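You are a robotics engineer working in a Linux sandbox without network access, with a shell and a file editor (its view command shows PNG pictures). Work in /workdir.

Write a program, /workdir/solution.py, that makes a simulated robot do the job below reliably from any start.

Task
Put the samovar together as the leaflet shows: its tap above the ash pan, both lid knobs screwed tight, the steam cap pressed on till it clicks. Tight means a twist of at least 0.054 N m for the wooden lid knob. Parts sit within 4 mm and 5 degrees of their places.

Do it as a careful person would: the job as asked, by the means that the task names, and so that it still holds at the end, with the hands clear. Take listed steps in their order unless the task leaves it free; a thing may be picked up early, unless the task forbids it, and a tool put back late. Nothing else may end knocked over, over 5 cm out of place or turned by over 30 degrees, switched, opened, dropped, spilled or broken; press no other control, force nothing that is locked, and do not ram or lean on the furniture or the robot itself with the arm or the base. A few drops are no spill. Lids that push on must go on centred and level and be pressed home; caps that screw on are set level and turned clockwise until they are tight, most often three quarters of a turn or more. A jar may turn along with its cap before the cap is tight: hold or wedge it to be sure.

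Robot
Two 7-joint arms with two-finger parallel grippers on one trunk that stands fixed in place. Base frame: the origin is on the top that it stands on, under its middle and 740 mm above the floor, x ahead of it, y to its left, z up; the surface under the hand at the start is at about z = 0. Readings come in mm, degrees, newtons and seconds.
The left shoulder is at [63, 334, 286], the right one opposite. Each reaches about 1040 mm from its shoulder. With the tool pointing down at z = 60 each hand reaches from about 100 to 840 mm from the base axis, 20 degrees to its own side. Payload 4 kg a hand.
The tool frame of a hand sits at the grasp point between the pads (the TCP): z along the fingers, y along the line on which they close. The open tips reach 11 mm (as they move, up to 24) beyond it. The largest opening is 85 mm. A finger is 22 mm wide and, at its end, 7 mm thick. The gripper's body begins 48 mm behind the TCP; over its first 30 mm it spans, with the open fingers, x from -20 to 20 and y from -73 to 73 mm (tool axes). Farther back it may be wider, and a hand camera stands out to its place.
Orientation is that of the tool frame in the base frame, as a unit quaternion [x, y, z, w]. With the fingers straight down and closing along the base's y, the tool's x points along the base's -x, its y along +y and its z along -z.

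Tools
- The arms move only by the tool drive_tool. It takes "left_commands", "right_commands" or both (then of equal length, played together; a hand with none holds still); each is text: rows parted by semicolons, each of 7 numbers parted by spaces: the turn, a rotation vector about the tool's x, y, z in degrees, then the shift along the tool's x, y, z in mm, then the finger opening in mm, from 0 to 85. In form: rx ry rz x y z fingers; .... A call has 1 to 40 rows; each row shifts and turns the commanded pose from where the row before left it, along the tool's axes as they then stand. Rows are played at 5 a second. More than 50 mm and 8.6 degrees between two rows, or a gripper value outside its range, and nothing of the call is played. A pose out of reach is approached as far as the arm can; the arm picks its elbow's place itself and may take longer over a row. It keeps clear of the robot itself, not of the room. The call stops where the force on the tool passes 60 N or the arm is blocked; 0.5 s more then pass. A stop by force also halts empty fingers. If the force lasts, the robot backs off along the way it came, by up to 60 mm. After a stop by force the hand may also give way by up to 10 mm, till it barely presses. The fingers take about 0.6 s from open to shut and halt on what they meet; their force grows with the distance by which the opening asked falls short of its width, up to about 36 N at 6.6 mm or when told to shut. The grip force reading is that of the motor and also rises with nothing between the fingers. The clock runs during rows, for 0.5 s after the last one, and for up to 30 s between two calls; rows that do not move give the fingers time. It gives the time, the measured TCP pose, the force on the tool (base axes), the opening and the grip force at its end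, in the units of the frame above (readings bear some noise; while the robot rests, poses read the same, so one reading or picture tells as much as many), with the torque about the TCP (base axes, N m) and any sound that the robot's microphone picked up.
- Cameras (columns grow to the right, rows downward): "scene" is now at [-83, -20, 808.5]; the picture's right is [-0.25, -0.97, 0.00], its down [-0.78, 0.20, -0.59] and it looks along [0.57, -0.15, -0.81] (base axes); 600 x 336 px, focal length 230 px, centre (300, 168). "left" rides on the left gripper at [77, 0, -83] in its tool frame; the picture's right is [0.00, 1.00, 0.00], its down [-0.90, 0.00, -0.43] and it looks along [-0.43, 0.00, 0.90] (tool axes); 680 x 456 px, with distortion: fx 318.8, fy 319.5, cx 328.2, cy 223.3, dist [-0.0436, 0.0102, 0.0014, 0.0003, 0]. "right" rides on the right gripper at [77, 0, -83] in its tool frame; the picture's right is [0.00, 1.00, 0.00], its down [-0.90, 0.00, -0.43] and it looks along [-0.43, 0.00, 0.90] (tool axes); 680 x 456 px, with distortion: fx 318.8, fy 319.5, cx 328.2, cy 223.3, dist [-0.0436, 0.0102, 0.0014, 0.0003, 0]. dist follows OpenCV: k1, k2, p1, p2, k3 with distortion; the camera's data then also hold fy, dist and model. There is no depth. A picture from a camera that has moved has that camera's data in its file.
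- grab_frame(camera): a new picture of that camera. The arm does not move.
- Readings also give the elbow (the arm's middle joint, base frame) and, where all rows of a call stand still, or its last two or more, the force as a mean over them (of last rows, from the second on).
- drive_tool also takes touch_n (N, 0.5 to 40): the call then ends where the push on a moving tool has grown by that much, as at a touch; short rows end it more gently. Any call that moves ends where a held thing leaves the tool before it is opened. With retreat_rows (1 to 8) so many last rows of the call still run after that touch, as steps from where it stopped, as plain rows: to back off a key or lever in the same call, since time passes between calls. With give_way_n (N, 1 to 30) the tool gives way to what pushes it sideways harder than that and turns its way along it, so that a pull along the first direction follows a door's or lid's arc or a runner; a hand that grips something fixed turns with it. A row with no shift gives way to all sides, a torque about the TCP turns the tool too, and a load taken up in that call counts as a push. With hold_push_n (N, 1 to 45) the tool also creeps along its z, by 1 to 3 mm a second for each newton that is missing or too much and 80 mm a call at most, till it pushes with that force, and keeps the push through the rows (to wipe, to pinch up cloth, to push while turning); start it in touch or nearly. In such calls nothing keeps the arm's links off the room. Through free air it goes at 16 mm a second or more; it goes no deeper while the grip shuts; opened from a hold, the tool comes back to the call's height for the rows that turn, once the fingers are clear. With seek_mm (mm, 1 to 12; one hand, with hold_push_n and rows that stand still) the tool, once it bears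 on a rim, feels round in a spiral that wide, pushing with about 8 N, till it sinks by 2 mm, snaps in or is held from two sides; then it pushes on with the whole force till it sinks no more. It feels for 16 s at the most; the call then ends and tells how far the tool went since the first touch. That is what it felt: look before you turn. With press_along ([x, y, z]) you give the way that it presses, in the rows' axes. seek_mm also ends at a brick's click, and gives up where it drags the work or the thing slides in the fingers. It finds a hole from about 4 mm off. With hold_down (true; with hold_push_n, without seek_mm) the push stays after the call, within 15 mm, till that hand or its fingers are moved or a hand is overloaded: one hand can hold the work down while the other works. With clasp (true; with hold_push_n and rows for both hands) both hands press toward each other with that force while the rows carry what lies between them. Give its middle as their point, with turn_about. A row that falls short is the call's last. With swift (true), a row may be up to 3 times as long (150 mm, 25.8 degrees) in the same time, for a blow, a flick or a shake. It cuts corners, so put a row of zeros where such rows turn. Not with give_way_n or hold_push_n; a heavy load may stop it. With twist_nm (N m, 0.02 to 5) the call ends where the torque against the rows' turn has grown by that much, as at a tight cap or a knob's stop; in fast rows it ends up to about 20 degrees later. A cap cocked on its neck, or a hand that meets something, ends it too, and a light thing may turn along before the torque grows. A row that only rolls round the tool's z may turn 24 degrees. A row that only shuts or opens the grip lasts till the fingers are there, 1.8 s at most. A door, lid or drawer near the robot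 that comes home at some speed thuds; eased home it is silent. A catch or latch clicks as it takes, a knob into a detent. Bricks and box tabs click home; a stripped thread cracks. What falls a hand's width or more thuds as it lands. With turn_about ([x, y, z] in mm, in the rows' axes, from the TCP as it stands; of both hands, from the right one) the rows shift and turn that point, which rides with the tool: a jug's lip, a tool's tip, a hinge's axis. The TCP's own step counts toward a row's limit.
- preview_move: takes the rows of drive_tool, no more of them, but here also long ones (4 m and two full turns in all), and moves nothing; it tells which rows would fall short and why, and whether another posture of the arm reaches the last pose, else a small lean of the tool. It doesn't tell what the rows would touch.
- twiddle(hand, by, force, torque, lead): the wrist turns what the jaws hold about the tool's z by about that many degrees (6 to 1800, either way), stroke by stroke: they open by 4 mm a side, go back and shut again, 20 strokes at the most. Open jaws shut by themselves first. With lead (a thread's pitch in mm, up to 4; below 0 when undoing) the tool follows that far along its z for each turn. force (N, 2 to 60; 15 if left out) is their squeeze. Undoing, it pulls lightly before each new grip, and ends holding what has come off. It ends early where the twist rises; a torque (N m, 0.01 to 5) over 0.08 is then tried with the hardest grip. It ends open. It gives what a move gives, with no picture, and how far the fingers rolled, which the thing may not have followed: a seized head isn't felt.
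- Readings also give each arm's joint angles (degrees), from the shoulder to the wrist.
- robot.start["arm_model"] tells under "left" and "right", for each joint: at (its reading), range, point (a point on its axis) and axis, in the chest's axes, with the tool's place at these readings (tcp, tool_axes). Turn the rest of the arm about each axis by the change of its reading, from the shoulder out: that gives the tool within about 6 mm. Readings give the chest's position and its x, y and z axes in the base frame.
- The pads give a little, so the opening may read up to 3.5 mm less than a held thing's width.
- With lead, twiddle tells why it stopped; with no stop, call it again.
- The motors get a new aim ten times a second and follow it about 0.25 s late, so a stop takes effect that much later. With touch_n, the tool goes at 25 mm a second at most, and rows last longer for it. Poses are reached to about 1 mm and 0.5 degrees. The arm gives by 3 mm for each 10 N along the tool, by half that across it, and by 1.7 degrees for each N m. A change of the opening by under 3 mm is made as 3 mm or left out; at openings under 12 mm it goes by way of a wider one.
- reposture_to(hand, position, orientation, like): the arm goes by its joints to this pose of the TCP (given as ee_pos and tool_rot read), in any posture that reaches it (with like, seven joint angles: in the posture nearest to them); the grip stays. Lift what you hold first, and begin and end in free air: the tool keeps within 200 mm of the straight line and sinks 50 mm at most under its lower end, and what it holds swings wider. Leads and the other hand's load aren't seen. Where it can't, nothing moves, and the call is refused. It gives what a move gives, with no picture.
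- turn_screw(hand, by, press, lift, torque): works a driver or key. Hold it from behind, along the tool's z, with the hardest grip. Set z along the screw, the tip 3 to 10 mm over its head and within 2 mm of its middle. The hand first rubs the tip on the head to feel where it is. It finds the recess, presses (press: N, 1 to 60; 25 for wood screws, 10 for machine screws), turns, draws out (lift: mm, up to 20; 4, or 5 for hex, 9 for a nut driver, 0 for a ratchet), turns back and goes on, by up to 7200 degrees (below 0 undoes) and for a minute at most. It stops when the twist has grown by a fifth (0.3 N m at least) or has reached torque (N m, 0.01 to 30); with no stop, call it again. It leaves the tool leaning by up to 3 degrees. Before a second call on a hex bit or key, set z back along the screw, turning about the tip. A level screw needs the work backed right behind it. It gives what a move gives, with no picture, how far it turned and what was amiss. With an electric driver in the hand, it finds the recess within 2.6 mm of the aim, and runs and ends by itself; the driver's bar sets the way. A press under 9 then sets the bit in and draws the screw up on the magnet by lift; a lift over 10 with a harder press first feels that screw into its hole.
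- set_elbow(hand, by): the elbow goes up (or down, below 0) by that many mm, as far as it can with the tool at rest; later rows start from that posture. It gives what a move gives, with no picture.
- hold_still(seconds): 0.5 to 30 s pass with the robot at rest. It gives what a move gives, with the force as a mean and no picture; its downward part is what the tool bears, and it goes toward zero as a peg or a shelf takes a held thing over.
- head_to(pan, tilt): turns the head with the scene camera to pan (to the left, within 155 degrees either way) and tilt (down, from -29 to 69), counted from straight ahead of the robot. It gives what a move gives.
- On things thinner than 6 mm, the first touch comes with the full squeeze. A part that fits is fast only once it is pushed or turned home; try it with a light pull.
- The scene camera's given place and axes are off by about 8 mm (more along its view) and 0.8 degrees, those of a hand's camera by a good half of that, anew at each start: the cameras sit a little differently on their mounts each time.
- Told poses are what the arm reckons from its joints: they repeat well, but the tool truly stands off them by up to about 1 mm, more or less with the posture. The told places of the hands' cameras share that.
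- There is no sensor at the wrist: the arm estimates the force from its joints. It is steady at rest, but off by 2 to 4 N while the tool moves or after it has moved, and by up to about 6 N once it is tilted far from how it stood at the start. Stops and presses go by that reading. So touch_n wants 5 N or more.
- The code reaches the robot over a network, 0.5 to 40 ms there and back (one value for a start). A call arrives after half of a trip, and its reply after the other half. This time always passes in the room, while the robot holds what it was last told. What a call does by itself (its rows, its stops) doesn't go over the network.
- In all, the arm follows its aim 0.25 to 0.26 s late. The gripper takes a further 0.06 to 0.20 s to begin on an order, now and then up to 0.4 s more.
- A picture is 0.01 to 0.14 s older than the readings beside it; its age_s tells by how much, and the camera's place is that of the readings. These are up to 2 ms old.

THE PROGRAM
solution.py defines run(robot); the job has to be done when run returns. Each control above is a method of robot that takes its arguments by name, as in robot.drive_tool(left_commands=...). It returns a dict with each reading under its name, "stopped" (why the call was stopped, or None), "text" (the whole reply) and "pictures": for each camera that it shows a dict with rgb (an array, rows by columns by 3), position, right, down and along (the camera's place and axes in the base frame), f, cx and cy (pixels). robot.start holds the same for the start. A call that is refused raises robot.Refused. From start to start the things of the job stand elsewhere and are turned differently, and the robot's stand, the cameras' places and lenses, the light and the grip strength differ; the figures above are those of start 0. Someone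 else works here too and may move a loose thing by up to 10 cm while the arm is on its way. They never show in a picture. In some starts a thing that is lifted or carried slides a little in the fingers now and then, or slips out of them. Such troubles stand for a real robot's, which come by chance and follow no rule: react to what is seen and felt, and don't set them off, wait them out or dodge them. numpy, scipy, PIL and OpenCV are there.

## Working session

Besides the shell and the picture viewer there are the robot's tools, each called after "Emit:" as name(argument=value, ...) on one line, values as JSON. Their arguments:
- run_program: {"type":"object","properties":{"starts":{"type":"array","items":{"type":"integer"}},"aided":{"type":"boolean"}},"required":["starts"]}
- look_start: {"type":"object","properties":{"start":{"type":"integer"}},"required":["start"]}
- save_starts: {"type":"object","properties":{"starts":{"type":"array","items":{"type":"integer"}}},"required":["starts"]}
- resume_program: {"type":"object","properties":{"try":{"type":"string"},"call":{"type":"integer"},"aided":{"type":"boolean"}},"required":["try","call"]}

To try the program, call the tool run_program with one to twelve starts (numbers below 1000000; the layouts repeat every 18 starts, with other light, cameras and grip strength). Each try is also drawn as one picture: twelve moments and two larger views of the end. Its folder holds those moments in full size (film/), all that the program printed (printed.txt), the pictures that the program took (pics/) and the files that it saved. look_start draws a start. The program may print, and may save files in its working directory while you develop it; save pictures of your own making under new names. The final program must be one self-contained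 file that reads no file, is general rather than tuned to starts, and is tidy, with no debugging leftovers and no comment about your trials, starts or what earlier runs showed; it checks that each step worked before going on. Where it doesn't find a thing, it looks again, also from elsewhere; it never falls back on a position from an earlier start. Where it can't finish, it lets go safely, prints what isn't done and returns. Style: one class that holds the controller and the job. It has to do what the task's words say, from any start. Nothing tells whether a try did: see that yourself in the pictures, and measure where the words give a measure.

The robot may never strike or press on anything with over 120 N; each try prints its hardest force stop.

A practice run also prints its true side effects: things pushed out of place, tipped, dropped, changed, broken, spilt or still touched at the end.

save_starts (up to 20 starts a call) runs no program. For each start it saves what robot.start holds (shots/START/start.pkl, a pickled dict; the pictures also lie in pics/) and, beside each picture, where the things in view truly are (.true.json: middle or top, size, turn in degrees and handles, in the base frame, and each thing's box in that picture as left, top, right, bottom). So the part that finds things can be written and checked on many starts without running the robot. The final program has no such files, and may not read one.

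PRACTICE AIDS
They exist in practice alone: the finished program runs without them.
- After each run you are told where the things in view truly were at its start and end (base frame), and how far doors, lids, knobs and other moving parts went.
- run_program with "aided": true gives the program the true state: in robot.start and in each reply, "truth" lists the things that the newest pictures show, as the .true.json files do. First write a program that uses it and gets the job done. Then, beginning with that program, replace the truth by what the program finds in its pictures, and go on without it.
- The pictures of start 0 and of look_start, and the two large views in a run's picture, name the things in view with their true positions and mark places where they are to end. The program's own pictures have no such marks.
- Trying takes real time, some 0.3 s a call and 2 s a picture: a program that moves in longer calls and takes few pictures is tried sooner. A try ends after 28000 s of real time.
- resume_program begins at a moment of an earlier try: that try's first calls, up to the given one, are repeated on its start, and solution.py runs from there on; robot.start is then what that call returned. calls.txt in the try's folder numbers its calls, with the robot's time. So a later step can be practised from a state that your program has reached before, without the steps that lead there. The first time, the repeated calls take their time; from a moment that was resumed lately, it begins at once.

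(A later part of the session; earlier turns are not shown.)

```bash
cd /workdir; cat src/f_job.py | head -520
```

```text
# ---------------------------------------------------------------- the controller and the job

STANDING = np.array([5, 5, 1, 0, 0, 5])
ON_ITS_LEVEL = np.array([5, 5, 0.3, 0, 0, 5])
SEATED = np.array([3, 3, 1, 1.5, 1.5, 4])
SLIDING = np.array([0.5, 0.3, 2, 1, 3, 0.7])
FINE = (2, 1.5, 1, 1, 0.8)
LARGEST_FIRST = ('boiler', 'lid', 'crown', 'foot', 'teapot', 'teapot lid', 'strainer', 'grate', 'flue pipe', 'ash pan',
                 'knob', 'steam cap', 'tap plug')
LANDMARKS = LARGEST_FIRST[:5]
CONVINCING = {'knob': 0.52, 'steam cap': 0.52, 'tap plug': 0.33}
STATIONS = [('left', (500, 120)), ('right', (450, -450)), ('right', (540, -170)), ('right', (500, 80)),
            ('right', (220, -140)), ('left', (540, 330)), ('left', (280, 200)), ('right', (250, -560)),
            ('left', (350, 560))]
PECKS = [np.zeros(2)] + [radius * np.array([np.cos(angle), np.sin(angle)]) for radius, count in ((1.1, 5), (2.2, 7))
                         for angle in np.arange(count) * 4 * np.pi / count]
STROKE, KNOB_TORQUE = 90, 0.1
ALLOWED = 0.85
ATTEMPTS = 7


class Setback(Exception):
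    """Something went wrong that another attempt may mend."""


class DeadEnd(Exception):
    """The job cannot be finished."""


class SamovarAssembler:
    def __init__(self, robot):
        self.robot, self.state = robot, robot.start
        self.opening = dict.fromkeys(HANDS, 85.0)
        self.aim = {hand: self.tool(hand) for hand in HANDS}
        self.mounts = {hand: Record(change=np.zeros(6), known=False) for hand in HANDS}
        self.parts = {name: Record(name=name, kind=kind, body=body_of(kind), pose=None, home=None, lost=True,
                                   seated=name == 'foot', decoys=[])
                      for name, kind in [('foot', 'foot')] + [(step.name, step.kind) for step in STEPS]}
        self.foot = self.parts['foot']
        self.leaflet = np.zeros((0, 3))
        self.overview = []
        self.held = None
        self.started = self.front_known = self.snapped = False

    # ------------------------------------------------------------ moving

    def tool(self, hand):
        pose = frame(self.state[hand + '_ee_pos'])
        pose[:3, :3] = Rotation.from_quat(self.state[hand + '_tool_rot']).as_matrix()
        return pose

    def drive(self, hand, steps, **options):
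        """Play steps, each a pose relative to the one before; tells whether the call was stopped."""
        rows = [' '.join('%.3f' % v for v in [*turn_of(s), *s[:3, 3], self.opening[hand]]) for s in steps]
        self.state = self.robot.drive_tool(**{hand + '_commands': ';'.join(rows)}, **options)
        aims, tool, stopped = list(accumulate([self.aim[hand], *steps], np.matmul)), self.tool(hand), self.state['stopped']
        if stopped and "row's line" in stopped:
            line = unit((aims[-1] - aims[0])[:3, 3])
            nearest = min(aims, key=partial(distance, tool))
            self.aim[hand] = moved(nearest, line * ((tool - nearest)[:3, 3] @ line))
        else:
            self.aim[hand] = tool if stopped or distance(aims[-1], tool) > 3 else aims[-1]
        for sound in re.findall(r'\b(snap|click|pop)\b', ' '.join(re.findall(r'heard:(.*)', self.state['text']))):
            self.snapped = sound != 'pop'
        return stopped

    def glide(self, hand, goal, pace=25.0, **options):
        """Move straight to a pose nearby, by so many mm a row; tells whether the call was stopped."""
        change = inverse(self.aim[hand]) @ goal
        shift, turn = change[:3, 3], turn_of(change)
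        count = int(np.clip(np.ceil(max(np.linalg.norm(shift) / pace, np.linalg.norm(turn) / 8.4) - 0.01), 0, 39))
        poses = [frame(shift * share, turn * share) for share in np.linspace(0, 1, count + 1)]
        return self.drive(hand, [inverse(a) @ b for a, b in zip(poses, poses[1:])] + [np.eye(4)], **options)

    def jaws(self, hand, opening):
        self.opening[hand] = opening
        self.drive(hand, [np.eye(4)])
        return self.state[hand + '_width']

    def roll(self, hand, angle):
        """Turn the last joint by an angle."""
        count = min(int(abs(angle) // 8.4) + 1, 39)
        if self.drive(hand, [frame(turn=UP * angle * SENSE[hand][6] / count)] * count + [np.eye(4)]):
            raise Setback('the wrist was stopped')

    def known(self, *ignored):
        """The parts whose places are known, but for the one in hand."""
        return [part for part in self.parts.values()
                if not part.lost and not any(part is other for other in (*ignored, self.held and self.held.part))]

    def obstacles(self, *ignored):
        """A search tree of points on the things around, and on the robot's posts."""
        posts = [lathe([(0, 0), (radius, 0), (radius, height), (0, height)], (x, y, 0)).rows[::12, :3] for
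                 x, y, radius, height in ((0, 0, 45, 130), (-110, 0, 30, 800), (60, 330, 55, 220), (60, -330, 55, 220))]
        return cKDTree(np.vstack([self.leaflet, *posts, *[carry(p.pose, p.body.skin) for p in self.known(*ignored)]]))

    def room_at(self, hand, angles, obstacles):
        """How much room the arm, its hand and their load have at these angles, up to 40 mm."""
        pose, links = arm_at(hand, angles)
        points = hand_body(round(self.state[hand + '_width'])).rough
        if self.held and self.held.hand == hand:
            points = np.vstack([points, carry(self.held.pose, self.held.part.body.rough)])
        points = carry(pose, points)
        return min(40, points[:, 2].min() - 8, obstacles.query(points, distance_upper_bound=40)[0].min(),
                   obstacles.query(links[4:], distance_upper_bound=105)[0].min() - 65)

    def first_free(self, hand, poses, room):
        """The first of the poses that is within reach and leaves that much room, or None."""
        obstacles = self.obstacles()
        for pose in poses:
            angles, margin = joint_angles(hand, pose)
            if margin > 4 and self.room_at(hand, angles, obstacles) >= room:
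                return pose
        return None

    def travel(self, hand, goal):
        """Go to a pose by the joints, by way of higher postures where things are in the way."""
        here, (there, margin) = np.array(self.state[hand + '_joint angles']), joint_angles(hand, goal)
        if margin < 1:
            raise Setback('a pose is out of reach')
        obstacles = self.obstacles()
        needed = min(28, 0.7 * self.room_at(hand, here, obstacles), 0.7 * self.room_at(hand, there, obstacles))
        ups, downs = higher_postures(hand, here), higher_postures(hand, there)

        @lru_cache(maxsize=None)
        def is_clear(a, b):
            between = np.linspace(a, b, int(np.abs(np.subtract(a, b)) @ [4, 4, 3, 3, 2, 2, 1] / 6) + 2)
            return all(self.room_at(hand, angles, obstacles) >= needed for angles in between)

        ways = ([*ups[:up + 1], *between, *downs[down::-1]]
                for up, down in sorted(product(range(len(ups)), range(len(downs))), key=sum)
                for between in wrist_first_or_last(ups[up], downs[down]))
        way = next((way for way in ways if all(is_clear(a, b) for a, b in zip(way, way[1:]))), None)
        if way is None:
            raise Setback('there is no clear way')
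        for before, angles in zip(way, way[1:]):
            if before[:6] == angles[:6]:
                self.roll(hand, angles[6] - before[6])
            else:
                self.reposture(hand, goal if angles is way[-1] else arm_at(hand, angles)[0], angles)
            self.feel_load()
        self.glide(hand, goal)

    def reposture(self, hand, pose, angles):
        self.state = self.robot.reposture_to(hand=hand, position=pose[:3, 3].tolist(), like=list(angles),
                                             orientation=Rotation.from_matrix(pose[:3, :3]).as_quat().tolist())
        self.aim[hand] = self.tool(hand) if self.state['stopped'] else pose
        if self.state['stopped']:
            self.feel_load()
            raise Setback('the arm was stopped')

    def park(self, hand):
        goal = pointing_down((300, 540 * np.sign(SHOULDER[hand][1]), 380), 180)
        if distance(self.tool(hand), goal) > 20:
            self.travel(hand, goal)

    def make_way_for(self, hand):
        self.park(HANDS[hand == HANDS[0]])

    # ------------------------------------------------------------ seeing

    def look(self, hand):
        change, tool = self.mounts[hand].change, self.tool(hand)
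        picture = {**self.robot.grab_frame(camera=hand)['pictures'][hand], 'position': carry(tool, CAMERA)}
        view = make_view(picture, frame(change[:3], change[3:]))
        view.hand, view.tool = hand, tool
        view.screens = [(hand_body(round(self.state[hand + '_width'])), tool)]
        view.free = free_pixels(view)
        if self.held and self.held.hand == hand:
            self.see_load(view)
            view.screens.append((self.held.part.body, self.held.part.pose))
        return view

    def look_all_round(self, hand, spot):
        """Four views from high over a spot, with the wrist turned on between them."""
        self.make_way_for(hand)
        rolls = np.array([-135, -45, 45, 135]) * (1 if self.state[hand + '_joint angles'][6] < 0 else -1)
        inward = unit(SHOULDER[hand][:2] - spot)
        choices = (joint_angles(hand, pointing_down((*(spot + inward * nearer), height), 180))
                   for nearer in range(0, 600, 40) for height in (max(335, self.stack_top() + 65), 335))
        obstacles = self.obstacles()
        angles = next((angles for angles, margin in choices if margin > 8 and
                       all(self.room_at(hand, [*angles[:6], roll], obstacles) >= 35 for roll in rolls)), None)
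        if angles is None:
            return []
        self.opening[hand] = 85
        self.travel(hand, arm_at(hand, [*angles[:6], rolls[0]])[0])
        views = [self.look(hand)]
        for turn in np.diff(rolls):
            self.roll(hand, turn)
            views.append(self.look(hand))
        return views

    def look_from(self, hand, part, sides, lean):
        """Slanting views of a part from close by, from about these bearings."""
        top, views = carry(part.pose, part.body.rough)[:, 2].max(), []
        point = np.r_[part.pose[:2, 3], max(top - 25, (top + part.pose[2, 3]) / 2)]
        for side in sides:
            choices = product((0, 20, -20, 40, -40), (175, 215, 270), (lean, lean + 10, lean - 15))
            pose = self.first_free(hand, (looking_at(point, away + 0.4 * np.ptp(part.body.rough[:, 0]),
                                                     side + 180 + turn, slant) for turn, away, slant in choices), 30)
            if pose is not None:
                self.travel(hand, pose)
                views.append(self.look(hand))
        return views

    def scenery(self, *ignored):
        return [(part.body, part.pose) for part in self.known(*ignored)]

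    def measure(self, part, views, leeway, reach):
        """Fit a part's pose to the views, within a reach of where it is thought to be."""
        others = self.scenery(part)
        spans = dict(x=(reach, 1.5), y=(reach, 1.5), yaw=(42 * (part.kind == 'tap plug' and not part.seated), 6))
        found = fit([track(part.body, likeliest(views, part.body, part.pose, spans, others), leeway)], views, others, FINE)
        found.sure = found.score > 0.85 * CONVINCING.get(part.kind, 0.4)
        return found

    def calibrate(self, hand, views):
        """Find how the camera sits on the hand, from views of the larger parts from several sides."""
        mount, views = self.mounts[hand], [view for view in views if view.hand == hand]
        parts = [part for part in self.known() if part.kind in LANDMARKS]
        if not views:
            return
        things = ([(part.body, part.pose) for part in parts]
                  or [(body_of(kind), rough_place(views, kind)) for kind in ('lid', 'crown')])
        tracks = [track(body, pose, STANDING * (0.4 if parts else 1.5)) for body, pose in things]
        fit(tracks, views, scales=(() if mount.known else (18, 8, 4)) + FINE, mount=mount)
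        mount.known = max(thing.score for thing in tracks) > 0.5
        if not mount.known:
            mount.change = np.zeros(6)
            for view in views:
                view.pose = view.told

    def search(self, parts, views):
        """Look for these parts all over the table."""
        for part in parts:
            part.lost = True
        views = [view for view in views if self.mounts[view.hand].known]
        if not views:
            return
        area = area_under(views)
        level = lru_cache(maxsize=20)(partial(level_edges, views, area))
        for part in sorted(parts, key=lambda part: LARGEST_FIRST.index(part.kind)):
            others, floor = self.scenery(), 0 if part is self.foot else BOARD
            taken = cKDTree(np.vstack([carry(pose, body.skin)[:, :2] for body, pose in others] + [(9e3, 9e3)]))
            clear = (pose for pose, match in peaks(*outline_map(level, part.kind, floor), area, floor, 25)
                     if match > 0.1 and np.mean(taken.query(carry(pose, part.body.rough)[:, :2])[0] < 3) < 0.2
                     and sum(distance(pose, decoy) < 12 for decoy in part.decoys) < 2)
            fits = []
            for pose in islice(clear, 4):
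                near = [view for view in views if np.linalg.norm((view.pose - pose)[:2, 3]) < 330]
                fits += [fit([track(part.body, raised(pose, -down), ON_ITS_LEVEL)], near, others, (3, *FINE[:4]))
                         for down in {0, floor * self.started}]
            best = max(fits, key=lambda found: found.score * min(found.seen, 50), default=None)
            if best and best.score > CONVINCING.get(part.kind, 0.4) and best.seen > 40:
                part.pose, part.lost = upright((*best.pose[:2, 3], best.first[2, 3]), yaw_of(best.pose)), False
                if part.kind == 'lid':
                    part.pose = likeliest(views, body_of('lid marks'), part.pose, dict(yaw=(180, 1.5)))

    def tour(self, stations):
        """Look from one station after another, and tell after each what has been seen so far."""
        self.overview = []
        for hand, spot in stations:
            self.overview += self.look_all_round(hand, np.array(spot))
            yield self.overview

    def survey(self):
        """Find the parts, how the cameras sit on the hands, and where the leaflet stands."""
        for hand in HANDS:
            if self.aim[hand][2, 3] < 330:
                self.glide(hand, raised(self.aim[hand], 335 - self.aim[hand][2, 3]))
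        for views in islice(self.tour(STATIONS), 3, None):
            for kinds in (LANDMARKS, LARGEST_FIRST):
                for hand in HANDS:
                    self.calibrate(hand, views)
                self.search([part for part in self.parts.values() if part.kind in kinds], views)
            if not len(self.leaflet):
                self.leaflet = leaflet_face([view for view in views if self.mounts[view.hand].known])
            if not any(part.lost for part in self.parts.values()):
                break
        if not any(mount.known for mount in self.mounts.values()):
            raise DeadEnd('the kit cannot be found')
        self.started = True

    def find_again(self, part):
        """Search for a part that is not where it was, from over that place first."""
        stations = [*STATIONS[1:], STATIONS[0]]
        if part.pose is not None:
            spot = part.pose[:2, 3]
            hand = self.nearest_hand(spot)
            stations[:0] = [(hand, spot + nearer * unit(SHOULDER[hand][:2] - spot)) for nearer in (0, 130)]
        for views in self.tour(stations):
            self.search([part], views[-16:])
            if not part.lost:
                return
        raise DeadEnd('the %s cannot be found' % part.name)

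    def find_foot_again(self):
        """Find the foot after it was moved, with whatever it carries."""
        before, riders = self.foot.pose, [part for part in self.parts.values() if part.seated and part is not self.foot]
        for part in riders:
            part.lost = True
        self.find_again(self.foot)
        self.front_known = bool(riders)
        if riders:
            self.foot.pose = min(self.sides_of_foot(), key=lambda side: abs(yaw_of(inverse(before) @ side)))
        for part in riders:
            part.pose, part.lost = self.foot.pose @ inverse(before) @ part.pose, False

    def lose(self, part, reason):
        part.lost, part.seated = True, part is self.foot
        raise Setback(reason)

    def nearest_hand(self, spot):
        hands = [hand for hand in HANDS if self.mounts[hand].known]
        return min(hands, key=lambda hand: np.linalg.norm(SHOULDER[hand][:2] - spot))

    def sides_of_foot(self):
        return [turned_by(self.foot.pose, turn) for turn in range(0, 360, 90)]

    def find_front(self):
        """Turn the foot's frame so that its front is the wall with the recess for the ash pan."""
        hand = self.nearest_hand(self.foot.pose[:2, 3])
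        self.make_way_for(hand)

        def contrast(side, views):
            values = [value for view in views if (value := recess_contrast(view, side)) is not None]
            return np.median(values) if values else 0.1 - 0.02 * side[0, 1]

        seen = []
        for side in sorted(self.sides_of_foot(), key=lambda side: -contrast(side, self.overview)):
            self.foot.pose = side
            views = self.look_from(hand, self.foot, [yaw_of(side) - 90], -28)
            found = self.measure(self.foot, views, ON_ITS_LEVEL, 4.5)
            if views and not found.sure:
                self.lose(self.foot, 'the foot has been moved')
            seen.append((contrast(found.pose, views), found.pose))
            if seen[-1][0] > 0.22:
                break
        self.foot.pose, self.front_known = max(seen, key=lambda pair: pair[0])[1], True

    # ------------------------------------------------------------ choosing grips

    def stack(self):
        return [part for part in self.known() if part.seated]

    def stack_top(self):
        return max([carry(part.pose, part.body.rough)[:, 2].max() for part in self.stack()], default=0)

    def goal_of(self, step):
        base = self.parts[step.base].pose
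        return upright(carry(upright(base[:3, 3], yaw_of(base)), step.seat), yaw_of(self.foot.pose))

    def option(self, hand, pose, opening, obstacles, lead):
        """How awkward it is to reach the pose from a lead away (infinite if it can't be), and the wrist's angle."""
        (angles, margin), (higher, higher_margin) = joint_angles(hand, pose), joint_angles(hand, moved(pose, lead))
        margin = min(margin, higher_margin)
        if margin < 4 or np.abs(angles - higher).max() > 60:
            return np.inf, 0
        points = carry(pose, hand_body(round(opening)).skin[::3])
        room = min(15, points[:, 2].min() - 5, obstacles.query(arm_at(hand, angles)[1][4:])[0].min() - 75,
                   *[obstacles.query(points + UP * height, distance_upper_bound=15)[0].min() for height in (0, 20, 40)])
        return (np.inf if room < 3.5 else 40 / room + 40 / min(margin, 25)), angles[6]

    def plan(self, step, start, goal, lead):
        """The hand, the grip and the turns of start and goal with which a part is best moved; None if there is none."""
        obstacles, best = self.obstacles(self.parts[step.name]), Record(cost=np.inf)
        wrist_range = 120 if step.kind == 'knob' else 180
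        for grip, hand in product(sorted(step.grips, key=lambda grip: abs(grip.lean)), HANDS):
            basic = abs(grip.lean) / 4 + 4 * (self.tool(hand)[1, 3] * np.sign(SHOULDER[hand][1]) > 500)
            if basic + 8.5 >= best.cost or not self.mounts[hand].known:
                continue
            picks = [(turn, *self.option(hand, turned_by(start, turn) @ grip.pose, grip.opening, obstacles,
                                         UP * hover_height(step, grip))) for turn in step.alike]
            drops = [(spin, *self.option(hand, turned_by(goal, spin) @ grip.pose, grip.release, obstacles, lead))
                     for spin in step.spins if min(pick[1] for pick in picks) < np.inf]
            for (turn, taking, first), (spin, placing, second) in product(picks, drops):
                rolling = abs(first - self.state[hand + '_joint angles'][6]) + abs(second - first) + abs(second) / 2
                cost = basic + taking + placing + rolling / 150
                if cost < best.cost and abs(second) < wrist_range:
                    best = Record(cost=cost, hand=hand, grip=grip, turn=turn, spin=spin)
        return best if best.cost < np.inf else None

    def way_of(self, step):
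        return self.goal_of(step)[:3, :3] @ step.way

    def lead_of(self, step):
        """From a part's seat to where it hovers clear of the samovar."""
        if step.way[2] == 0:
            return UP * 30 - self.way_of(step) * (step.depth + 5)
        return UP * (self.stack_top() + 22 - self.goal_of(step)[2, 3])

    # ------------------------------------------------------------ taking

    def take(self, step, plan):
        """Go over the part, make sure of its place, and grip it."""
        part, hand, grip = self.parts[step.name], plan.hand, plan.grip
        part.pose, above = turned_by(part.pose, plan.turn), hover_height(step, grip)
        self.make_way_for(hand)
        self.opening[hand] = grip.opening
        self.travel(hand, raised(part.pose @ grip.pose, above))
        found = self.measure(part, [self.look(hand)], ON_ITS_LEVEL, 12)
        if not found.sure:
            part.decoys.append(part.pose)
            self.lose(part, 'it is not where it was')
        change, part.pose = inverse(part.pose) @ found.pose, found.pose
        if np.linalg.norm(change[:3, 3]) > 6 or abs(yaw_of(change)) > 15:
            raise Setback('it stands a little differently than was thought')
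        self.glide(hand, raised(part.pose @ grip.pose, above - 15), 6)
        if self.glide(hand, part.pose @ grip.pose, 5, touch_n=8):
            raise Setback('the fingers met something')
        width = self.jaws(hand, 0)
        view = self.look(hand)
        found = fit([track(part.body, part.pose, [1, 2, 0.2, 1, 0.3, 3], view.tool)], [view], self.scenery(part), FINE)
        if abs(width - grip.width) > 2.5 or found.score < 0.2:
            self.jaws(hand, grip.opening)
            raise Setback('the grip is not as it should be')
        self.held = Record(part=part, step=step, hand=hand, grip=grip, pose=inverse(view.tool) @ found.pose,
                           width=width, score=found.score, seen=True)
        if found.pose[2, 3] < BOARD + 3:
            part.home = found.pose

    def feel_load(self):
        held = self.held
        if held and self.state[held.hand + '_width'] < min(held.width - 2, held.width / 2):
            self.let_go()
            self.lose(held.part, 'it slipped out of the fingers')

    def see_load(self, view):
        """Follow a part that has slid or swung in the fingers."""
        self.feel_load()
        held = self.held
        body, others, expected, pinch = held.part.body, self.scenery(), view.tool @ held.pose, view.tool @ held.grip.pinch
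        start = likeliest([view], body, expected, dict(z=(held.step.slack, 1), pitch=(27, 1.5)), others, pinch)
        stayed, slid = (fit([track(body, pose, SLIDING, pinch)], [view], others, FINE) for pose in (expected, start))
        found = slid if slid.score > stayed.score + 0.03 else stayed
        change = inverse(pinch) @ found.pose @ inverse(expected) @ pinch
        if found.score > 0.72 * held.score and (np.linalg.norm(change[:3, 3]) > 1.5 or tilt_of(change) > 2.2):
            held.pose = inverse(view.tool) @ found.pose
        held.part.pose, held.seen = view.tool @ held.pose, found.score > 0.5 * held.score
        return found

    def lift(self):
        """Raise the load, drawing it out of its recess first if it is in one."""
        hand, step = self.held.hand, self.held.step
        way, left = self.way_of(step), distance(self.tool(hand) @ self.held.pose, self.goal_of(step))
        if way[2] == 0 and left < step.depth:
            self.glide(hand, moved(self.aim[hand], -way * (step.depth + 5 - left)), 4)
        self.glide(hand, raised(self.aim[hand], hover_height(step, self.held.grip)), 8)
        self.feel_load()

    # ------------------------------------------------------------ placing

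    def seat_of(self, step, spin):
        """The part's pose when it has been set on its base."""
        return raised(turned_by(self.goal_of(step), spin), step.proud)

    def bring(self, step, spin):
        """Carry the load to just before its seat, making sure of its base from two sides on the way."""
        held, hand, base = self.held, self.held.hand, self.parts[step.base]
        over_seat = moved(turned_by(self.goal_of(step), spin), self.lead_of(step))
        hover = over_seat @ inverse(held.pose)
        across = unit(hover[:3, 1] * [1, 1, 0])
        off_centre = held.pose[1, 3] if abs(held.pose[1, 3]) > 30 else (self.tool(hand) - hover)[:3, 3] @ across
        across *= np.copysign(55 + 0.55 * np.ptp(held.part.body.rough[:, 0]), off_centre)
        aside = self.first_free(hand, (moved(hover, across * share + UP * more)
                                       for share in (1, 0.7, -1, -0.7) for more in (0, 40, 80)), 15)
        self.travel(hand, hover if aside is None else aside)
        views = [self.look(hand)]
        if self.glide(hand, over_seat @ inverse(held.pose), 20):
            raise Setback('the load met something')
        views.append(self.look(hand))
        found = self.measure(base, views, ON_ITS_LEVEL, 6)
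        if not found.sure:
            self.lose(self.foot, 'the samovar has been moved')
        base.pose = upright((*found.pose[:2, 3], base.pose[2, 3]), yaw_of(found.pose))
        if tilt_of(held.part.pose) > 15 or not held.seen:
            raise Setback('it has turned in the fingers')
        back = UP * (step.way[2] == 0) - self.way_of(step) * (step.depth + 5 - step.proud)
        front = moved(self.seat_of(step, spin), back) @ inverse(held.pose)
        if self.aim[hand][2, 3] > front[2, 3] + 30:
            self.glide(hand, raised(front, 20), 10)
        if self.glide(hand, front, 5, touch_n=8):
            raise Setback('the load met something')

    def insert(self, seat, way, depth):
        """Feel the load into its place; where it stands on a rim, try again where the rim pushed it."""
        held, hand, level = self.held, self.held.hand, way[2] == 0
        sides = np.array([np.cross(way, UP), UP / 2] if level else np.eye(3)[:2])
        lag = ((self.aim[hand] - self.tool(hand)) @ held.pose)[:3, 3]
        lag -= way * (lag @ way)
        pecks, pushed = list(PECKS), np.zeros(2)
        while pecks:
            end = moved(seat, pecks.pop(0) @ sides + lag + 0.9 * UP * level) @ inverse(held.pose)
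            self.glide(hand, moved(end, -way * (depth + 2.5)), 4)
            self.glide(hand, moved(end, way * (2 if level else 4)), 2 if level else 1.5, touch_n=5)
            pushed += sides @ (((self.tool(hand) - self.aim[hand]) @ held.pose)[:3, 3] + lag)
            self.look(hand)
            short = (seat - held.part.pose)[:3, 3] @ way
            if short < min(depth / 2, 3.3) and tilt_of(inverse(seat) @ held.part.pose) < 5:
                return
            self.glide(hand, moved(self.aim[hand], -way * (depth + 5 - short)), 4)
            self.look(hand)
            pecks.sort(key=lambda offset: round(np.linalg.norm(offset - 1.5 * pushed), 1))
        raise Setback('it does not go in')

    def let_go(self):
        held, self.held = self.held, None
        held.part.pose = self.tool(held.hand) @ held.pose
        self.jaws(held.hand, held.grip.release)

    def withdraw(self, hand):
        """Draw the open fingers off along their length, then rise clear of the things around."""
        self.glide(hand, self.aim[hand] @ frame(-30 * UP), 8)
        near = [carry(part.pose, part.body.rough)[:, 2].max() for part in self.known()
                if np.linalg.norm((part.pose - self.aim[hand])[:2, 3]) < 110]
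        self.glide(hand, raised(self.aim[hand], max(max(near, default=0) + 55 - self.aim[hand][2, 3], 15)), 15)
```

```bash
cd /workdir; sed -n 520,720p src/f_job.py; cat src/e_steps.py
```

```text
    def set_down(self, spot):
        """Stand the load on a free spot; level, unless it has swung too far in the fingers for that."""
        held, hand = self.held, self.held.hand
        height = hover_height(held.step, held.grip)
        if self.first_free(hand, [raised(spot, height) @ inverse(held.pose)], 5) is None:
            spot = spot @ held.grip.pose @ held.pose
            spot = raised(spot, held.part.home[2, 3] - carry(spot, held.part.body.rough)[:, 2].min())
        self.travel(hand, raised(spot, height) @ inverse(held.pose))
        self.look(hand)
        self.glide(hand, raised(spot, 25) @ inverse(held.pose), 5)
        self.insert(spot, -UP, 20)
        self.let_go()
        held.part.pose = upright(held.part.pose[:3, 3], yaw_of(held.part.pose))
        self.withdraw(hand)

    # ------------------------------------------------------------ fastening

    def screw_tight(self, hand, step):
        """Turn the knob between the fingers clockwise, a stroke at a time, until it resists twice running."""
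        middle, lid, stops = self.aim[hand], self.parts[step.base], 0
        for count in range(32):
            if self.glide(hand, turned_by(raised(middle, -0.2 * min(count, 16)), -STROKE / 2)):
                raise Setback('the fingers met something')
            self.state = self.robot.twiddle(hand=hand, by=STROKE, force=15, torque=KNOB_TORQUE, lead=1.0)
            self.aim[hand] = self.tool(hand)
            stops = stops + 1 if self.state['stopped'] else 0
            if stops == 2:
                break
        else:
            raise Setback('it does not get tight')
        opening, stud = self.opening[hand], self.goal_of(step)
        lid.pose = upright(lid.pose[:3, 3], yaw_of(self.foot.pose))
        self.glide(hand, moved(middle, (self.goal_of(step) - stud)[:3, 3] - 3 * UP))
        self.jaws(hand, 0)
        self.jaws(hand, opening)

    def press_home(self, hand, part):
        """Press the cap with the shut finger tips, ever harder, until it snaps on."""
        tips = part.pose[:3, 3] + UP * (np.ptp(part.body.rows[:, 2]) + finger_reach(0))
        pose = pointing_down(tips, heading_of(self.aim[hand]))
        self.glide(hand, self.aim[hand] @ frame(-25 * UP), 8)
        self.jaws(hand, 0)
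        self.glide(hand, raised(pose, 9), 4)
        for force in (16, 28, 40, 40):
            self.glide(hand, raised(pose, 2), 4)
            self.glide(hand, raised(pose, -19), 1, touch_n=force)
            if self.snapped:
                return
        raise Setback('it does not click')

    # ------------------------------------------------------------ the job

    def misfit(self, step, pose):
        """How far a part stands off its seat, as a share of what is allowed."""
        off = inverse(self.goal_of(step)) @ pose
        twist = 0 if step.alike is ALL_ROUND else wrap(yaw_of(off), 360 / len(step.alike))
        return max(np.linalg.norm(off[:3, 3]) / (2.5 if step.proud else 4), tilt_of(off) / 5, abs(twist) / 5)

    def inspect(self, step, hand, views):
        """Find a part on or about its seat, from two more sides."""
        part, side = self.parts[step.name], heading_of(self.aim[hand]) - 180
        part.pose = upright(self.goal_of(step)[:3, 3], yaw_of(part.pose))
        views = views + self.look_from(hand, part, (side - 80, side + 80), -15)
        spans = dict(x=(7.5, 1.5), y=(7.5, 1.5), z=(12, 1.5))
        part.pose = likeliest(views, part.body, part.pose, spans, self.scenery(part))
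        return self.measure(part, views, SEATED * [1, 1, 3, 3, 3, 1], 1.5)

    def confirm(self, step, hand):
        """Check that the part sits as it should, looking from more sides where that is in doubt."""
        part, goal = self.parts[step.name], self.goal_of(step)
        part.pose, views = upright(goal[:3, 3], yaw_of(part.pose)), [self.look(hand)]
        found = self.measure(part, views, SEATED, 1.5)
        if not found.sure or self.misfit(step, found.pose) > 0.6:
            found = self.inspect(step, hand, views)
        part.pose = found.pose
        if not found.sure:
            self.lose(part, 'it is not on its seat')
        if self.misfit(step, found.pose) > ALLOWED:
            raise Setback('it does not sit right')

    def pass_on(self, step):
        """Move a part to a spot that a larger one has left, from which one hand can bring it to its seat."""
        part, goal = self.parts[step.name], self.goal_of(step)
        for other in self.stack():
            if other.home is None or np.ptp(other.body.rough[:, 0]) < 60:
                continue
            spot = upright(other.home[:3, 3], yaw_of(part.pose))
            if self.obstacles(part).query(carry(spot, part.body.rough))[0].min() < 20:
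                continue
            plan = self.plan(step, spot, goal, self.lead_of(step)) and self.plan(step, part.pose, spot, 55 * UP)
            if plan:
                self.take(step, plan)
                self.lift()
                self.set_down(turned_by(spot, plan.spin))
                return self.plan(step, part.pose, goal, self.lead_of(step))
        return None

    def assemble(self, step):
        """Bring a part to its seat, or go on from there if it is on it already, and fasten it."""
        part, goal = self.parts[step.name], self.goal_of(step)
        plan = self.plan(step, part.pose, goal, self.lead_of(step)) or self.pass_on(step)
        if plan is None:
            raise DeadEnd('no hand can bring the %s to its place' % step.name)
        hand = plan.hand
        if step.proud and distance(part.pose, goal) < step.proud + 2:
            grip = turned_by(upright(part.pose[:3, 3], yaw_of(goal)), plan.spin) @ plan.grip.pose
            self.make_way_for(hand)
            self.opening[hand] = plan.grip.release
            self.travel(hand, raised(grip, 60))
            self.glide(hand, grip, 5, touch_n=8)
        else:
            self.take(step, plan)
            self.lift()
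            self.bring(step, plan.spin)
            self.snapped = False
            self.insert(self.seat_of(step, plan.spin), self.way_of(step), step.depth - step.proud)
            self.let_go()
        if step.kind == 'knob':
            self.screw_tight(hand, step)
        elif step.kind == 'steam cap':
            self.press_home(hand, part)
        self.withdraw(hand)
        self.confirm(step, hand)

    def recover(self):
        """After a setback: put a load back and get clear."""
        self.feel_load()
        if self.held:
            self.lift()
            self.set_down(self.held.part.home)
        for hand in HANDS:
            if self.room_at(hand, self.state[hand + '_joint angles'], self.obstacles()) < 35:
                self.withdraw(hand)

    def locate(self, step):
        """Find the foot, its front and the step's part, as far as they are not known."""
        if self.foot.lost:
            self.find_foot_again()
        if not self.front_known:
            self.find_front()
        part, goal = self.parts[step.name], self.goal_of(step)
        if part.lost and part.pose is not None and np.linalg.norm((part.pose - goal)[:2, 3]) < 30:
            hand = self.nearest_hand(goal[:2, 3])
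            self.make_way_for(hand)
            found = self.inspect(step, hand, [])
            part.pose, part.lost = found.pose, not found.sure
        if part.lost:
            self.find_again(part)

    def persist(self, step):
        """Try a step until it is done."""
        part = self.parts[step.name]
        for attempt in range(ATTEMPTS):
            try:
                if attempt:
                    self.recover()
                self.locate(step)
                if step.proud or self.misfit(step, part.pose) > ALLOWED:
                    self.assemble(step)
            except (Setback, self.robot.Refused) as setback:
                print('Setback with the %s: %s.' % (step.name, setback))
            else:
                part.pose, part.seated = upright((*part.pose[:2, 3], self.goal_of(step)[2, 3]), yaw_of(part.pose)), True
                return
        self.recover()
        raise DeadEnd('the %s would not go on' % step.name)


    def finish(self):
        """Leave nothing in the hands and take them out of the way."""
        if self.held:
            hand = self.held.hand
            self.glide(hand, raised(self.aim[hand], -(self.tool(hand) @ self.held.pose)[2, 3] - 5), 5, touch_n=6)
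            self.let_go()
            self.withdraw(hand)
        for hand in HANDS:
            self.park(hand)

    def run(self):
        for stage in (self.build, self.finish):
            try:
                stage()
            except (DeadEnd, Setback, self.robot.Refused) as reason:
                print('Stopped: %s.' % reason)
        missing = [part.name for part in self.parts.values() if not part.seated]
        print('Not put on: %s.' % ', '.join(missing) if missing else 'The samovar is assembled.')

    def build(self):
        self.survey()
        for step in STEPS:
            self.persist(step)


def run(robot):
    SamovarAssembler(robot).run()


# ---------------------------------------------------------------- the leaflet's steps

ALL_ROUND = tuple(range(0, 360, 30))
HALVES = (0, 180)


def step(name, base, seat, depth, grips, alike=(0,), **more):
    """A part's seat on its base, how deep it goes in, its grips, and the turns that leave it looking alike.

    It may also have a way in other than downward, a height at which it rests proud until it is fastened,
    a choice of spins at its seat, and less slack than others to slide in the fingers.
    """
    usual = dict(kind=name, way=-UP, proud=0.0, spins=alike, slack=21)
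    return Record(name=name, base=base, seat=np.array(seat), depth=depth, grips=grips, alike=alike, **{**usual, **more})


def pinches(at, width, bite, yaws=(0,), leans=(0, -10, 10, -20, 20), roll=0, spare=14, about=(0,)):
    """Grips as tool poses in the part's frame, with the finger tips a bite beyond the point that they pinch."""
    return [Record(pose=upright((0, 0, 0), turn) @ pointing_down(at, yaw, lean, roll if yaw < 180 else -roll)
                   @ frame(UP * (bite - finger_reach(width))), width=width, lean=lean,
                   pinch=frame(UP * (finger_reach(width) - bite), (0, -lean, 0)),
                   opening=min(width + spare, 85), release=min(width + spare - 6, 85))
            for turn in about for yaw in yaws for lean in leans]


STEPS = [
    step('ash pan', 'foot', (0, -19.3, 20), 69, way=np.array([0.0, 1.0, 0.0]),
         grips=[*pinches((0, -41, 13), 15.8, 7, [90], (-10, -15, -20)),
                *pinches((0, -41, 13), 15.8, 7, [270], (10, 15, 20))], slack=8),
    step('grate', 'foot', (0, 0, 62.5), 21.5, pinches((0, 0, 20), 14, 9), ALL_ROUND, slack=6),
    step('boiler', 'foot', (0, 0, 72.3), 12, pinches((0, 60.6, 115), 3, 20, HALVES, (0, -10, 10), roll=8, spare=28,
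                                                     about=(0, 45, 135, 180, 225, 315))),
    step('tap plug', 'boiler', (0, -95, 28.7), 21.3, pinches((0, 0, 38), 27.8, 7, [90]), HALVES),
    step('flue pipe', 'boiler', (0, 0, 19.7), 13, pinches((0, 0, 138), 41.8, 13), ALL_ROUND),
    step('lid', 'boiler', (0, 0, 118), 43, pinches((0, 0, 16), 49.6, 2.5, range(45, 360, 90), [0]), slack=4),
    step('steam cap', 'lid', (0, 44, 12.5), 7, pinches((0, 0, 9), 15.8, 5), ALL_ROUND,
         proud=2.2, spins=(90, 270), slack=7),
    *[step(side + ' knob', 'lid', (x, 0, 12.5), 9, pinches((0, 0, 16), 20.8, 8, leans=[0]), ALL_ROUND,
           kind='knob', proud=4.2, spins=HALVES, slack=10) for side, x in (('left', -47), ('right', 47))],
    step('crown', 'flue pipe', (0, 0, 135.8), 14, pinches((0, 0, 36), 76.6, 9), ALL_ROUND),
    step('teapot', 'crown', (0, 0, 33.7), 7, pinches((55.5, 0, 35), 8, 14, HALVES, (0, -10, 10))),
    step('strainer', 'teapot', (0, 0, 34.3), 31.7, pinches((0, 0, 37), 53.8, 4), ALL_ROUND),
    step('teapot lid', 'strainer', (0, 0, 34.3), 6.3, pinches((0, 0, 24), 13.4, 5.5), ALL_ROUND, slack=5),
]


def hover_height(step, grip):
    """How far above its grip the hand is well clear of the part, or has lifted it clear."""
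    return max(body_of(step.kind).rows[:, 2].max() + 45 - grip.pose[2, 3], 12 - step.depth * step.way[2])
```

```bash
cd /workdir; cat dev.py; cat src/b_models.py; cat ln.sh
```

```text
# ================================================================ practice only
import pickle, base64, time
ATTEMPTS = 4; PECKS = PECKS[:8]
np.set_printoptions(precision=1, suppress=True, linewidth=200)
TRUE = {'samovar foot': 'foot', 'fire grate': 'grate', 'samovar boiler': 'boiler', 'flue pipe': 'flue pipe', 'boiler lid': 'lid',
        'teapot crown': 'crown', 'porcelain teapot': 'teapot', 'tea strainer': 'strainer', 'teapot lid': 'teapot lid', 'ash pan': 'ash pan',
        'tap plug': 'tap plug', 'wooden lid knob': 'knob', 'steam cap': 'steam cap', 'samovar leaflet': 'leaflet'}
OFFSET = {'boiler': (0, -27.7), 'teapot': (-0.3, 0)}
def true_pose(t):
    kind = TRUE[t['name']]
    return upright([*t['centre'][:2], t['foot_top_z'][0]], t['yaw']) @ frame([*-np.array(OFFSET.get(kind, (0, 0))), 0])
class Spy:
    def __init__(s, robot, n=0): s.r, s.n, s.start, s.Refused, s.truth, s.log = robot, n, robot.start, robot.Refused, [], []; s.wall = {}; s.cpu = []; s.c0 = time.process_time(); s.owner = None
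    def __getattr__(s, k):
        def call(**kw):
            s.n += 1; t0 = time.time(); s.cpu.append(time.process_time() - s.c0)
            try: r = getattr(s.r, k)(**kw)
            except s.Refused as e:
                s.n -= 1; s.owner.say('REFUSED', k, str(e)[:150]); raise
            s.wall[k] = s.wall.get(k, 0) + time.time() - t0; s.c0 = time.process_time()
            if r.get('truth'): s.truth = r['truth']
            s.log.append('%d %s %s -> %s' % (s.n, k, str(kw)[:260], r['text'][:1600] if k != 'grab_frame' else ''))
            heard = re.findall(r'heard:.*', r['text'])
            if heard or k == 'twiddle' and r['stopped'] or k == 'reposture_to' and r['stopped']: s.owner.say('EVENT', k, heard, str(r['stopped'])[:70], re.findall(r'rolled: \S+', r['text']))
            return r
        return call
class Dev(SamovarAssembler):
    loud = False
    def __init__(s, robot):
        super().__init__(Spy(robot)); s.robot.owner = s; s.shots = []; s.lines = []; s.ctx = ''
    def say(s, *a):
        line = ' '.join(str(x) for x in (s.robot.n, *a)); s.lines.append(line)
        if s.loud: print(line)
    def err(s, part, pose):
        ts = [t for t in s.robot.truth if TRUE.get(t['name']) == part.kind]
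        if not ts: return ''
        t = min(ts, key=lambda t: np.linalg.norm(true_pose(t)[:3, 3] - pose[:3, 3]))
        return 'err %s %s t%d' % ((pose - true_pose(t))[:3, 3], '' if part.kind not in ('foot', 'ash pan', 'boiler', 'lid', 'tap plug', 'teapot') else '%.1f' % wrap(yaw_of(pose) - t['yaw']), t['tilt'])
    def measure(s, part, views, leeway, reach):
        import sys
        found = super().measure(part, views, leeway, reach)
        if not found.sure and found.seen and s.robot.truth:
            ts = [true_pose(t) for t in s.robot.truth if TRUE.get(t['name']) == part.kind and t['tilt'] < 4]
            if any(distance(t, found.pose) < 3 for t in ts) and sys._getframe(1).f_code.co_name != 'confirm': found.sure = True; s.say('FALSE ALARM')
        s.say(sys._getframe(1).f_code.co_name, part.name, '%.2f/%d' % (found.score, found.seen), (found.pose - part.pose)[:3, 3], 'y%.1f t%.1f' % (wrap(yaw_of(found.pose) - yaw_of(part.pose)), tilt_of(found.pose)), s.err(part, found.pose))
        return found
    def see_load(s, view):
        before = s.held.pose; found = super().see_load(view); h = s.held; c = inverse(view.tool @ h.grip.pinch) @ found.pose @ inverse(before) @ h.grip.pinch
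        s.say(' load', h.part.name, '%.2f/%.2f/%d' % (found.score, h.score, found.seen), 'w%.1f' % s.state[h.hand + '_width'], c[:3, 3], turn_of(c), 'ADOPT' * (h.pose is not before), s.err(h.part, h.part.pose), 'stop' * bool(s.state['stopped']), 'lag', ((s.aim[h.hand] - view.tool) @ h.pose)[:3, 3])
        return found
    def take(s, step, plan):
        s.say('PLAN', step.name, 't%.0f' % s.state['time_s'], plan.hand, 'lean', plan.grip.lean, 'turn', plan.turn, 'spin', plan.spin, 'cost %.1f' % plan.cost)
        super().take(step, plan); h = s.held
        s.say(' grip', 'w%.1f' % h.width, 'F', s.state[h.hand + '_grip_force'], '%.2f' % h.score, (h.pose - inverse(h.grip.pose))[:3, 3], s.err(h.part, s.tool(h.hand) @ h.pose))
    def insert(s, seat, way, depth):
        n = len(s.shots); h = s.held; s.say(' lag', ((s.aim[h.hand] - s.tool(h.hand)) @ h.pose)[:3, 3]); super().insert(seat, way, depth)
        s.say(' in', s.held.part.name, 'pecks', (len(s.shots) - n + 1) // 2, (s.held.part.pose - seat)[:3, 3], 'F', s.state[s.held.hand + '_ft_force'])
    def search(s, parts, views):
        super().search(parts, views)
        s.say('search', len(views), 't%.0f' % s.state['time_s'], 'missing', [p.name for p in parts if p.lost], [(p.name, p.pose[:3, 3].round().tolist()) for p in parts if not p.lost and len(parts) < 4])
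    def survey(s):
        super().survey(); s.say('mounts', {h: m.change.round(1).tolist() for h, m in s.mounts.items()}, 'leaflet', len(s.leaflet))
    def find_front(s):
        super().find_front(); s.say('front', s.foot.pose[:3, 3], '%.1f' % yaw_of(s.foot.pose), s.err(s.foot, s.foot.pose))
    def assemble(s, step):
        try: super().assemble(step)
        except Setback as e:
            s.say('SETBACK', step.name, e); raise
        finally: s.dump()
    def persist(s, step):
        s.mark(); super().persist(step)
    def screw_tight(s, hand, step):
        n = s.robot.n; super().screw_tight(hand, step); s.say(' screwed', (s.robot.n - n - 3) // 2, 'strokes')
    def look(s, hand):
        n = s.robot.n + 1
        s.shots.append(dict(n=n, hand=hand, tool=s.tool(hand), w=s.state[hand + '_width'], mount=s.mounts[hand].change.copy(),
                            poses={k: None if p.lost else p.pose for k, p in s.parts.items()}, held=s.held and s.held.part.name, inhand=s.held and s.held.pose))
        try: v = super().look(hand)
        finally: s.shots[-1]['truth'] = s.robot.truth
        s.last = v; v.n = n
        return v
    def mark(s):
        pickle.dump(dict(n=s.robot.n, aim=s.aim, opening=s.opening, mounts={h: vars(m) for h, m in s.mounts.items()}, leaflet=s.leaflet.astype(np.float32), front=s.front_known,
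                         parts={k: {a: b for a, b in vars(p).items() if a != 'body'} for k, p in s.parts.items()}), open('state%03d.pkl' % s.robot.n, 'wb'))
    def restore(s):
        d = pickle.loads(base64.b64decode(STATE)); s.robot.n = d['n']; s.opening = d['opening']; s.leaflet = d['leaflet']; s.front_known = d['front']; s.started = True
        for h, m in d['mounts'].items(): vars(s.mounts[h]).update(m)
        for k, p in d['parts'].items(): vars(s.parts[k]).update(p)
        s.state = s.robot.r.start; s.aim = d['aim']
    def dump(s):
        pickle.dump(s.shots, open('shots.pkl', 'wb')); open('log.txt', 'w').write('\n'.join(s.robot.log)); open('lines.txt', 'w').write('\n'.join(s.lines))
def run(robot):
    d = Dev(robot)
    try:
        if STATE: d.restore()
        experiment(d)
    except Exception:
        import traceback; print(re.sub(r"\n    .*", "", traceback.format_exc())[-900:])
    finally:
        d.say('end t%.0f' % d.state['time_s'], 'wall', {k: round(v) for k, v in d.robot.wall.items()}, 'cpu', round(sum(d.robot.cpu)), 'MB', __import__('resource').getrusage(0).ru_maxrss // 1024); d.dump()


# ---------------------------------------------------------------- the kit
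# Each part stands on z = 0 of its own frame; in the finished samovar all frames are turned alike,
# with the tap and the ash pan's front towards -y and the teapot's spout towards -x.

def foot_shapes():
    ball = [(0, 0), (5, 0), (9, 5), (9, 10), (6, 14), (0, 14)]
    return [block((-61, 61), (-61, 61), (14, 20)), block((-42, 42), (-42, 42), (44, 48)),
            block((-30.5, 30.5), (30, 42), (20, 44), crease=0),
            lathe([(30, 48), (41, 48), (41, 80), (41.8, 81), (41.8, 82.3), (40.5, 83.6), (38.7, 83.6), (37.4, 82.3),
                   (37.4, 62), (30, 62)]),
            *[block((side * 30.5, side * 42), (-42, 42), (20, 44)) for side in (-1, 1)],
            *[lathe(ball, (x, y, 0), crease=0) for x in (-51, 51) for y in (-51, 51)]]


def pan_shapes():
    handle = [(0, 0), (4, 0), (4, 6.5), (7.9, 10.4), (7.9, 18.3), (4, 21.4), (0, 21.4)]
    return [block((-29.2, 29.2), (-22.7, 46), (0, 22), crease=0.1), block((-34.6, 34.6), (-25.4, -22.7), (0, 25.4)),
            lathe(handle, (0, -25.4, 13), (0, -1, 0), crease=0)]


def boiler_shapes():
    shapes = [lathe([(43, 0), (46, 0), (46, 16), (54, 25), (61.5, 40), (64.4, 60), (65, 80), (64, 100), (60.5, 125),
                     (57.5, 125), (61, 100), (62, 70), (58, 42), (46.5, 17), (24.5, 17), (24.5, 29.5), (22, 29.5),
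                     (22, 12), (43, 12)]),
              lathe([(0, 24.5), (9.8, 24.5), (9.8, 50), (6.8, 50), (6.8, 28), (0, 28)], (0, -95, 0)),
              *rod((0, -57, 38.4, 4.9), (0, -86, 38.4, 4.9)),
              *rod((0, -104, 36.7, 4), (0, -113.5, 34.8, 4), (0, -116.5, 29.5, 4), (0, -116.5, 12, 3.1))]
    for side in (-1, 1):
        grip = [(0, -15), (5, -15), (6, -9), (6, 9), (5, 15), (0, 15)]
        shapes.append(lathe(grip, (side * 88.7, 0, 105.3), (0, 1, 0), crease=0))
        for y in (-20.4, 20.4):
            shapes += rod((side * 60, y, 99, 2.1), (side * 84, y, 105.3, 2.1), (side * 88.7, 0.8 * y, 105.3, 2.1))
    return shapes


def plug_shapes():
    key = [(4.8, 28), (13.9, 38), (10, 47.7), (0, 54), (-10, 47.7), (-13.9, 38), (-4.8, 28)]
    return [lathe([(0, 0), (5.9, 0), (5.9, 21.3), (8.4, 21.3), (8.4, 24), (4.1, 24), (4.1, 28), (0, 28)]),
            prism(key, -2.6, 2.6, frame(turn=(90, 0, 0)))]


def lid_shapes():
    return [lathe([(54, 0), (56.5, 0), (56.5, 6), (61.3, 6), (61.3, 9.1), (57, 12.5), (24.8, 12.5), (24.8, 18.6),
                   (21.7, 18.6), (21.7, 9), (54, 9)]),
            lathe([(0, 12), (4.7, 12), (4.7, 19), (0, 19)], (0, 44, 0)),
            *[lathe([(0, 12), (2.6, 12), (2.6, 21), (0, 21)], (x, 0, 0)) for x in (-47, 47)]]


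def teapot_shapes():
    return [lathe([(0, 0), (32, 0), (32, 7), (38, 15), (42.5, 25), (44.3, 35), (43.5, 45), (38, 55), (28, 62.5),
                   (26.5, 65.6), (24.3, 65.6), (24.3, 61), (39, 45), (39, 22), (27, 5), (0, 5)], crease=0.15),
            *rod((36, 0, 52, 4), (61, 0, 54.4, 4), (69, 0, 47.2, 4), (68.7, 0, 32.5, 4), (62.8, 0, 25.3, 4),
                 (40, 0, 21.2, 4)),
            *rod((-41, 0, 26, 7.5), (-56.5, 0, 29.9, 6), (-60.4, 0, 40, 5.2), (-63.5, 0, 51.2, 4.4),
                 (-72.8, 0, 60.2, 3.8))]


def turned(*profile, crease=0.3):
    return lambda: [lathe(profile, crease=crease)]


SHAPES = {
    'foot': foot_shapes, 'ash pan': pan_shapes, 'boiler': boiler_shapes, 'tap plug': plug_shapes, 'lid': lid_shapes,
    'teapot': teapot_shapes, 'lid marks': lambda: lid_shapes()[1:],
    'grate': turned((0, 0), (36.3, 0), (36.3, 5), (3.8, 5), (3.8, 11.2), (7, 14.4), (7, 26), (6, 27), (0, 27)),
    'flue pipe': turned((18.4, 0), (20.9, 0), (20.9, 13), (26, 13), (26, 17), (20.9, 17), (20.9, 149.8),
                        (18.4, 149.8)),
    'steam cap': turned((0, 0), (7.9, 0), (7.9, 13.2), (3.3, 17.3), (0, 17.3), crease=0),
    'knob': turned((0, 0), (7.2, 0), (10.4, 10), (10.4, 21.5), (6.8, 25.6), (0, 25.6), crease=0),
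    'crown': turned((22, 0), (24.6, 0), (24.6, 14.4), (38.3, 31), (38.3, 40.7), (35.7, 40.7), (35.7, 33.7),
                    (27, 33.7), (18.5, 14), (22, 14)),
    'strainer': turned((0, 0), (18.5, 0), (21, 3.7), (22.8, 31.7), (26.9, 31.7), (26.9, 40.6), (20.8, 40.6),
                       (18, 3), (0, 3)),
    'teapot lid': turned((0, 0), (18.5, 0), (18.5, 6.3), (26, 6.3), (26, 7.6), (18.8, 12.4), (4.5, 16.5), (4.5, 18.5),
                         (6.7, 21), (6.7, 26.8), (3.8, 29.5), (0, 29.5), crease=0),
}


def finger_reach(opening):
    """How far the finger tips stand beyond the TCP."""
    return 24 - 57.2 + np.sqrt(57.2 ** 2 - (opening / 2 - 6) ** 2)


def hand_shapes(opening):
    """The gripper with its camera, in the tool frame."""
    side_on = frame(turn=np.ones(3) * 120 / np.sqrt(3))
    tip, pad = finger_reach(opening), opening / 2
    knuckle = (62 + 0.07 * opening, -68 - 0.28 * opening)

    def link(a, b, half_width):
        a, b = np.array(a), np.array(b)
        along = 7 * unit(b - a)
        across = along[::-1] * [-1, 1]
        corners = [a - along - across, b + along - across, b + along + across, a - along + across]
        return prism(corners, -half_width, half_width, side_on)

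    shapes = [prism([(-43, -80), (43, -80), (22, -48), (-22, -48)], -20, 20, side_on),
              lathe([(0, -160), (43, -160), (43, -90), (25, -80), (0, -80)]),
              block((-56, -35), (-22, 22), (-128, -80)), block((40, 84), (-15, 15), (-128, -104)),
              prism([(-45, -30), (45, -30), (45, -3), (-45, -3)], -18, 18,
                    frame((77, 0, -83), (0, -25.5, 0)) @ side_on)]
    for side in (-1, 1):
        shapes += [block((-11, 11), (side * pad, side * (pad + 7)), (tip - 38, tip)),
                   block((-8.5, 8.5), (side * (pad + 7), side * (pad + 13.5)), (tip - 45, tip - 6)),
                   link((side * (pad + 9), tip - 46), (side * (pad + 26), tip - 52), 13.5),
                   link((side * 13, -84), (side * (pad + 9), tip - 47), 19),
                   link((side * (pad + 26), tip - 52), (side * knuckle[0], knuckle[1]), 13.5)]
    return shapes


@lru_cache(maxsize=None)
def body_of(kind):
    return solid(SHAPES[kind]())


@lru_cache(maxsize=6)
def hand_body(opening):
    return solid(hand_shapes(opening))
#!/bin/bash
# ln.sh RUN [regex]
grep -E "${2:-.}" runs/$1/lines.txt | sed 's/stopped in row/row/; s/(right hand).*//; s/(left hand).*//; s/  */ /g; s/\[ /[/g; s/ \]/]/g; s/-0\. /0 /g; s/\. / /g; s/\.\]/]/g' | cut -c1-${3:-170}
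```

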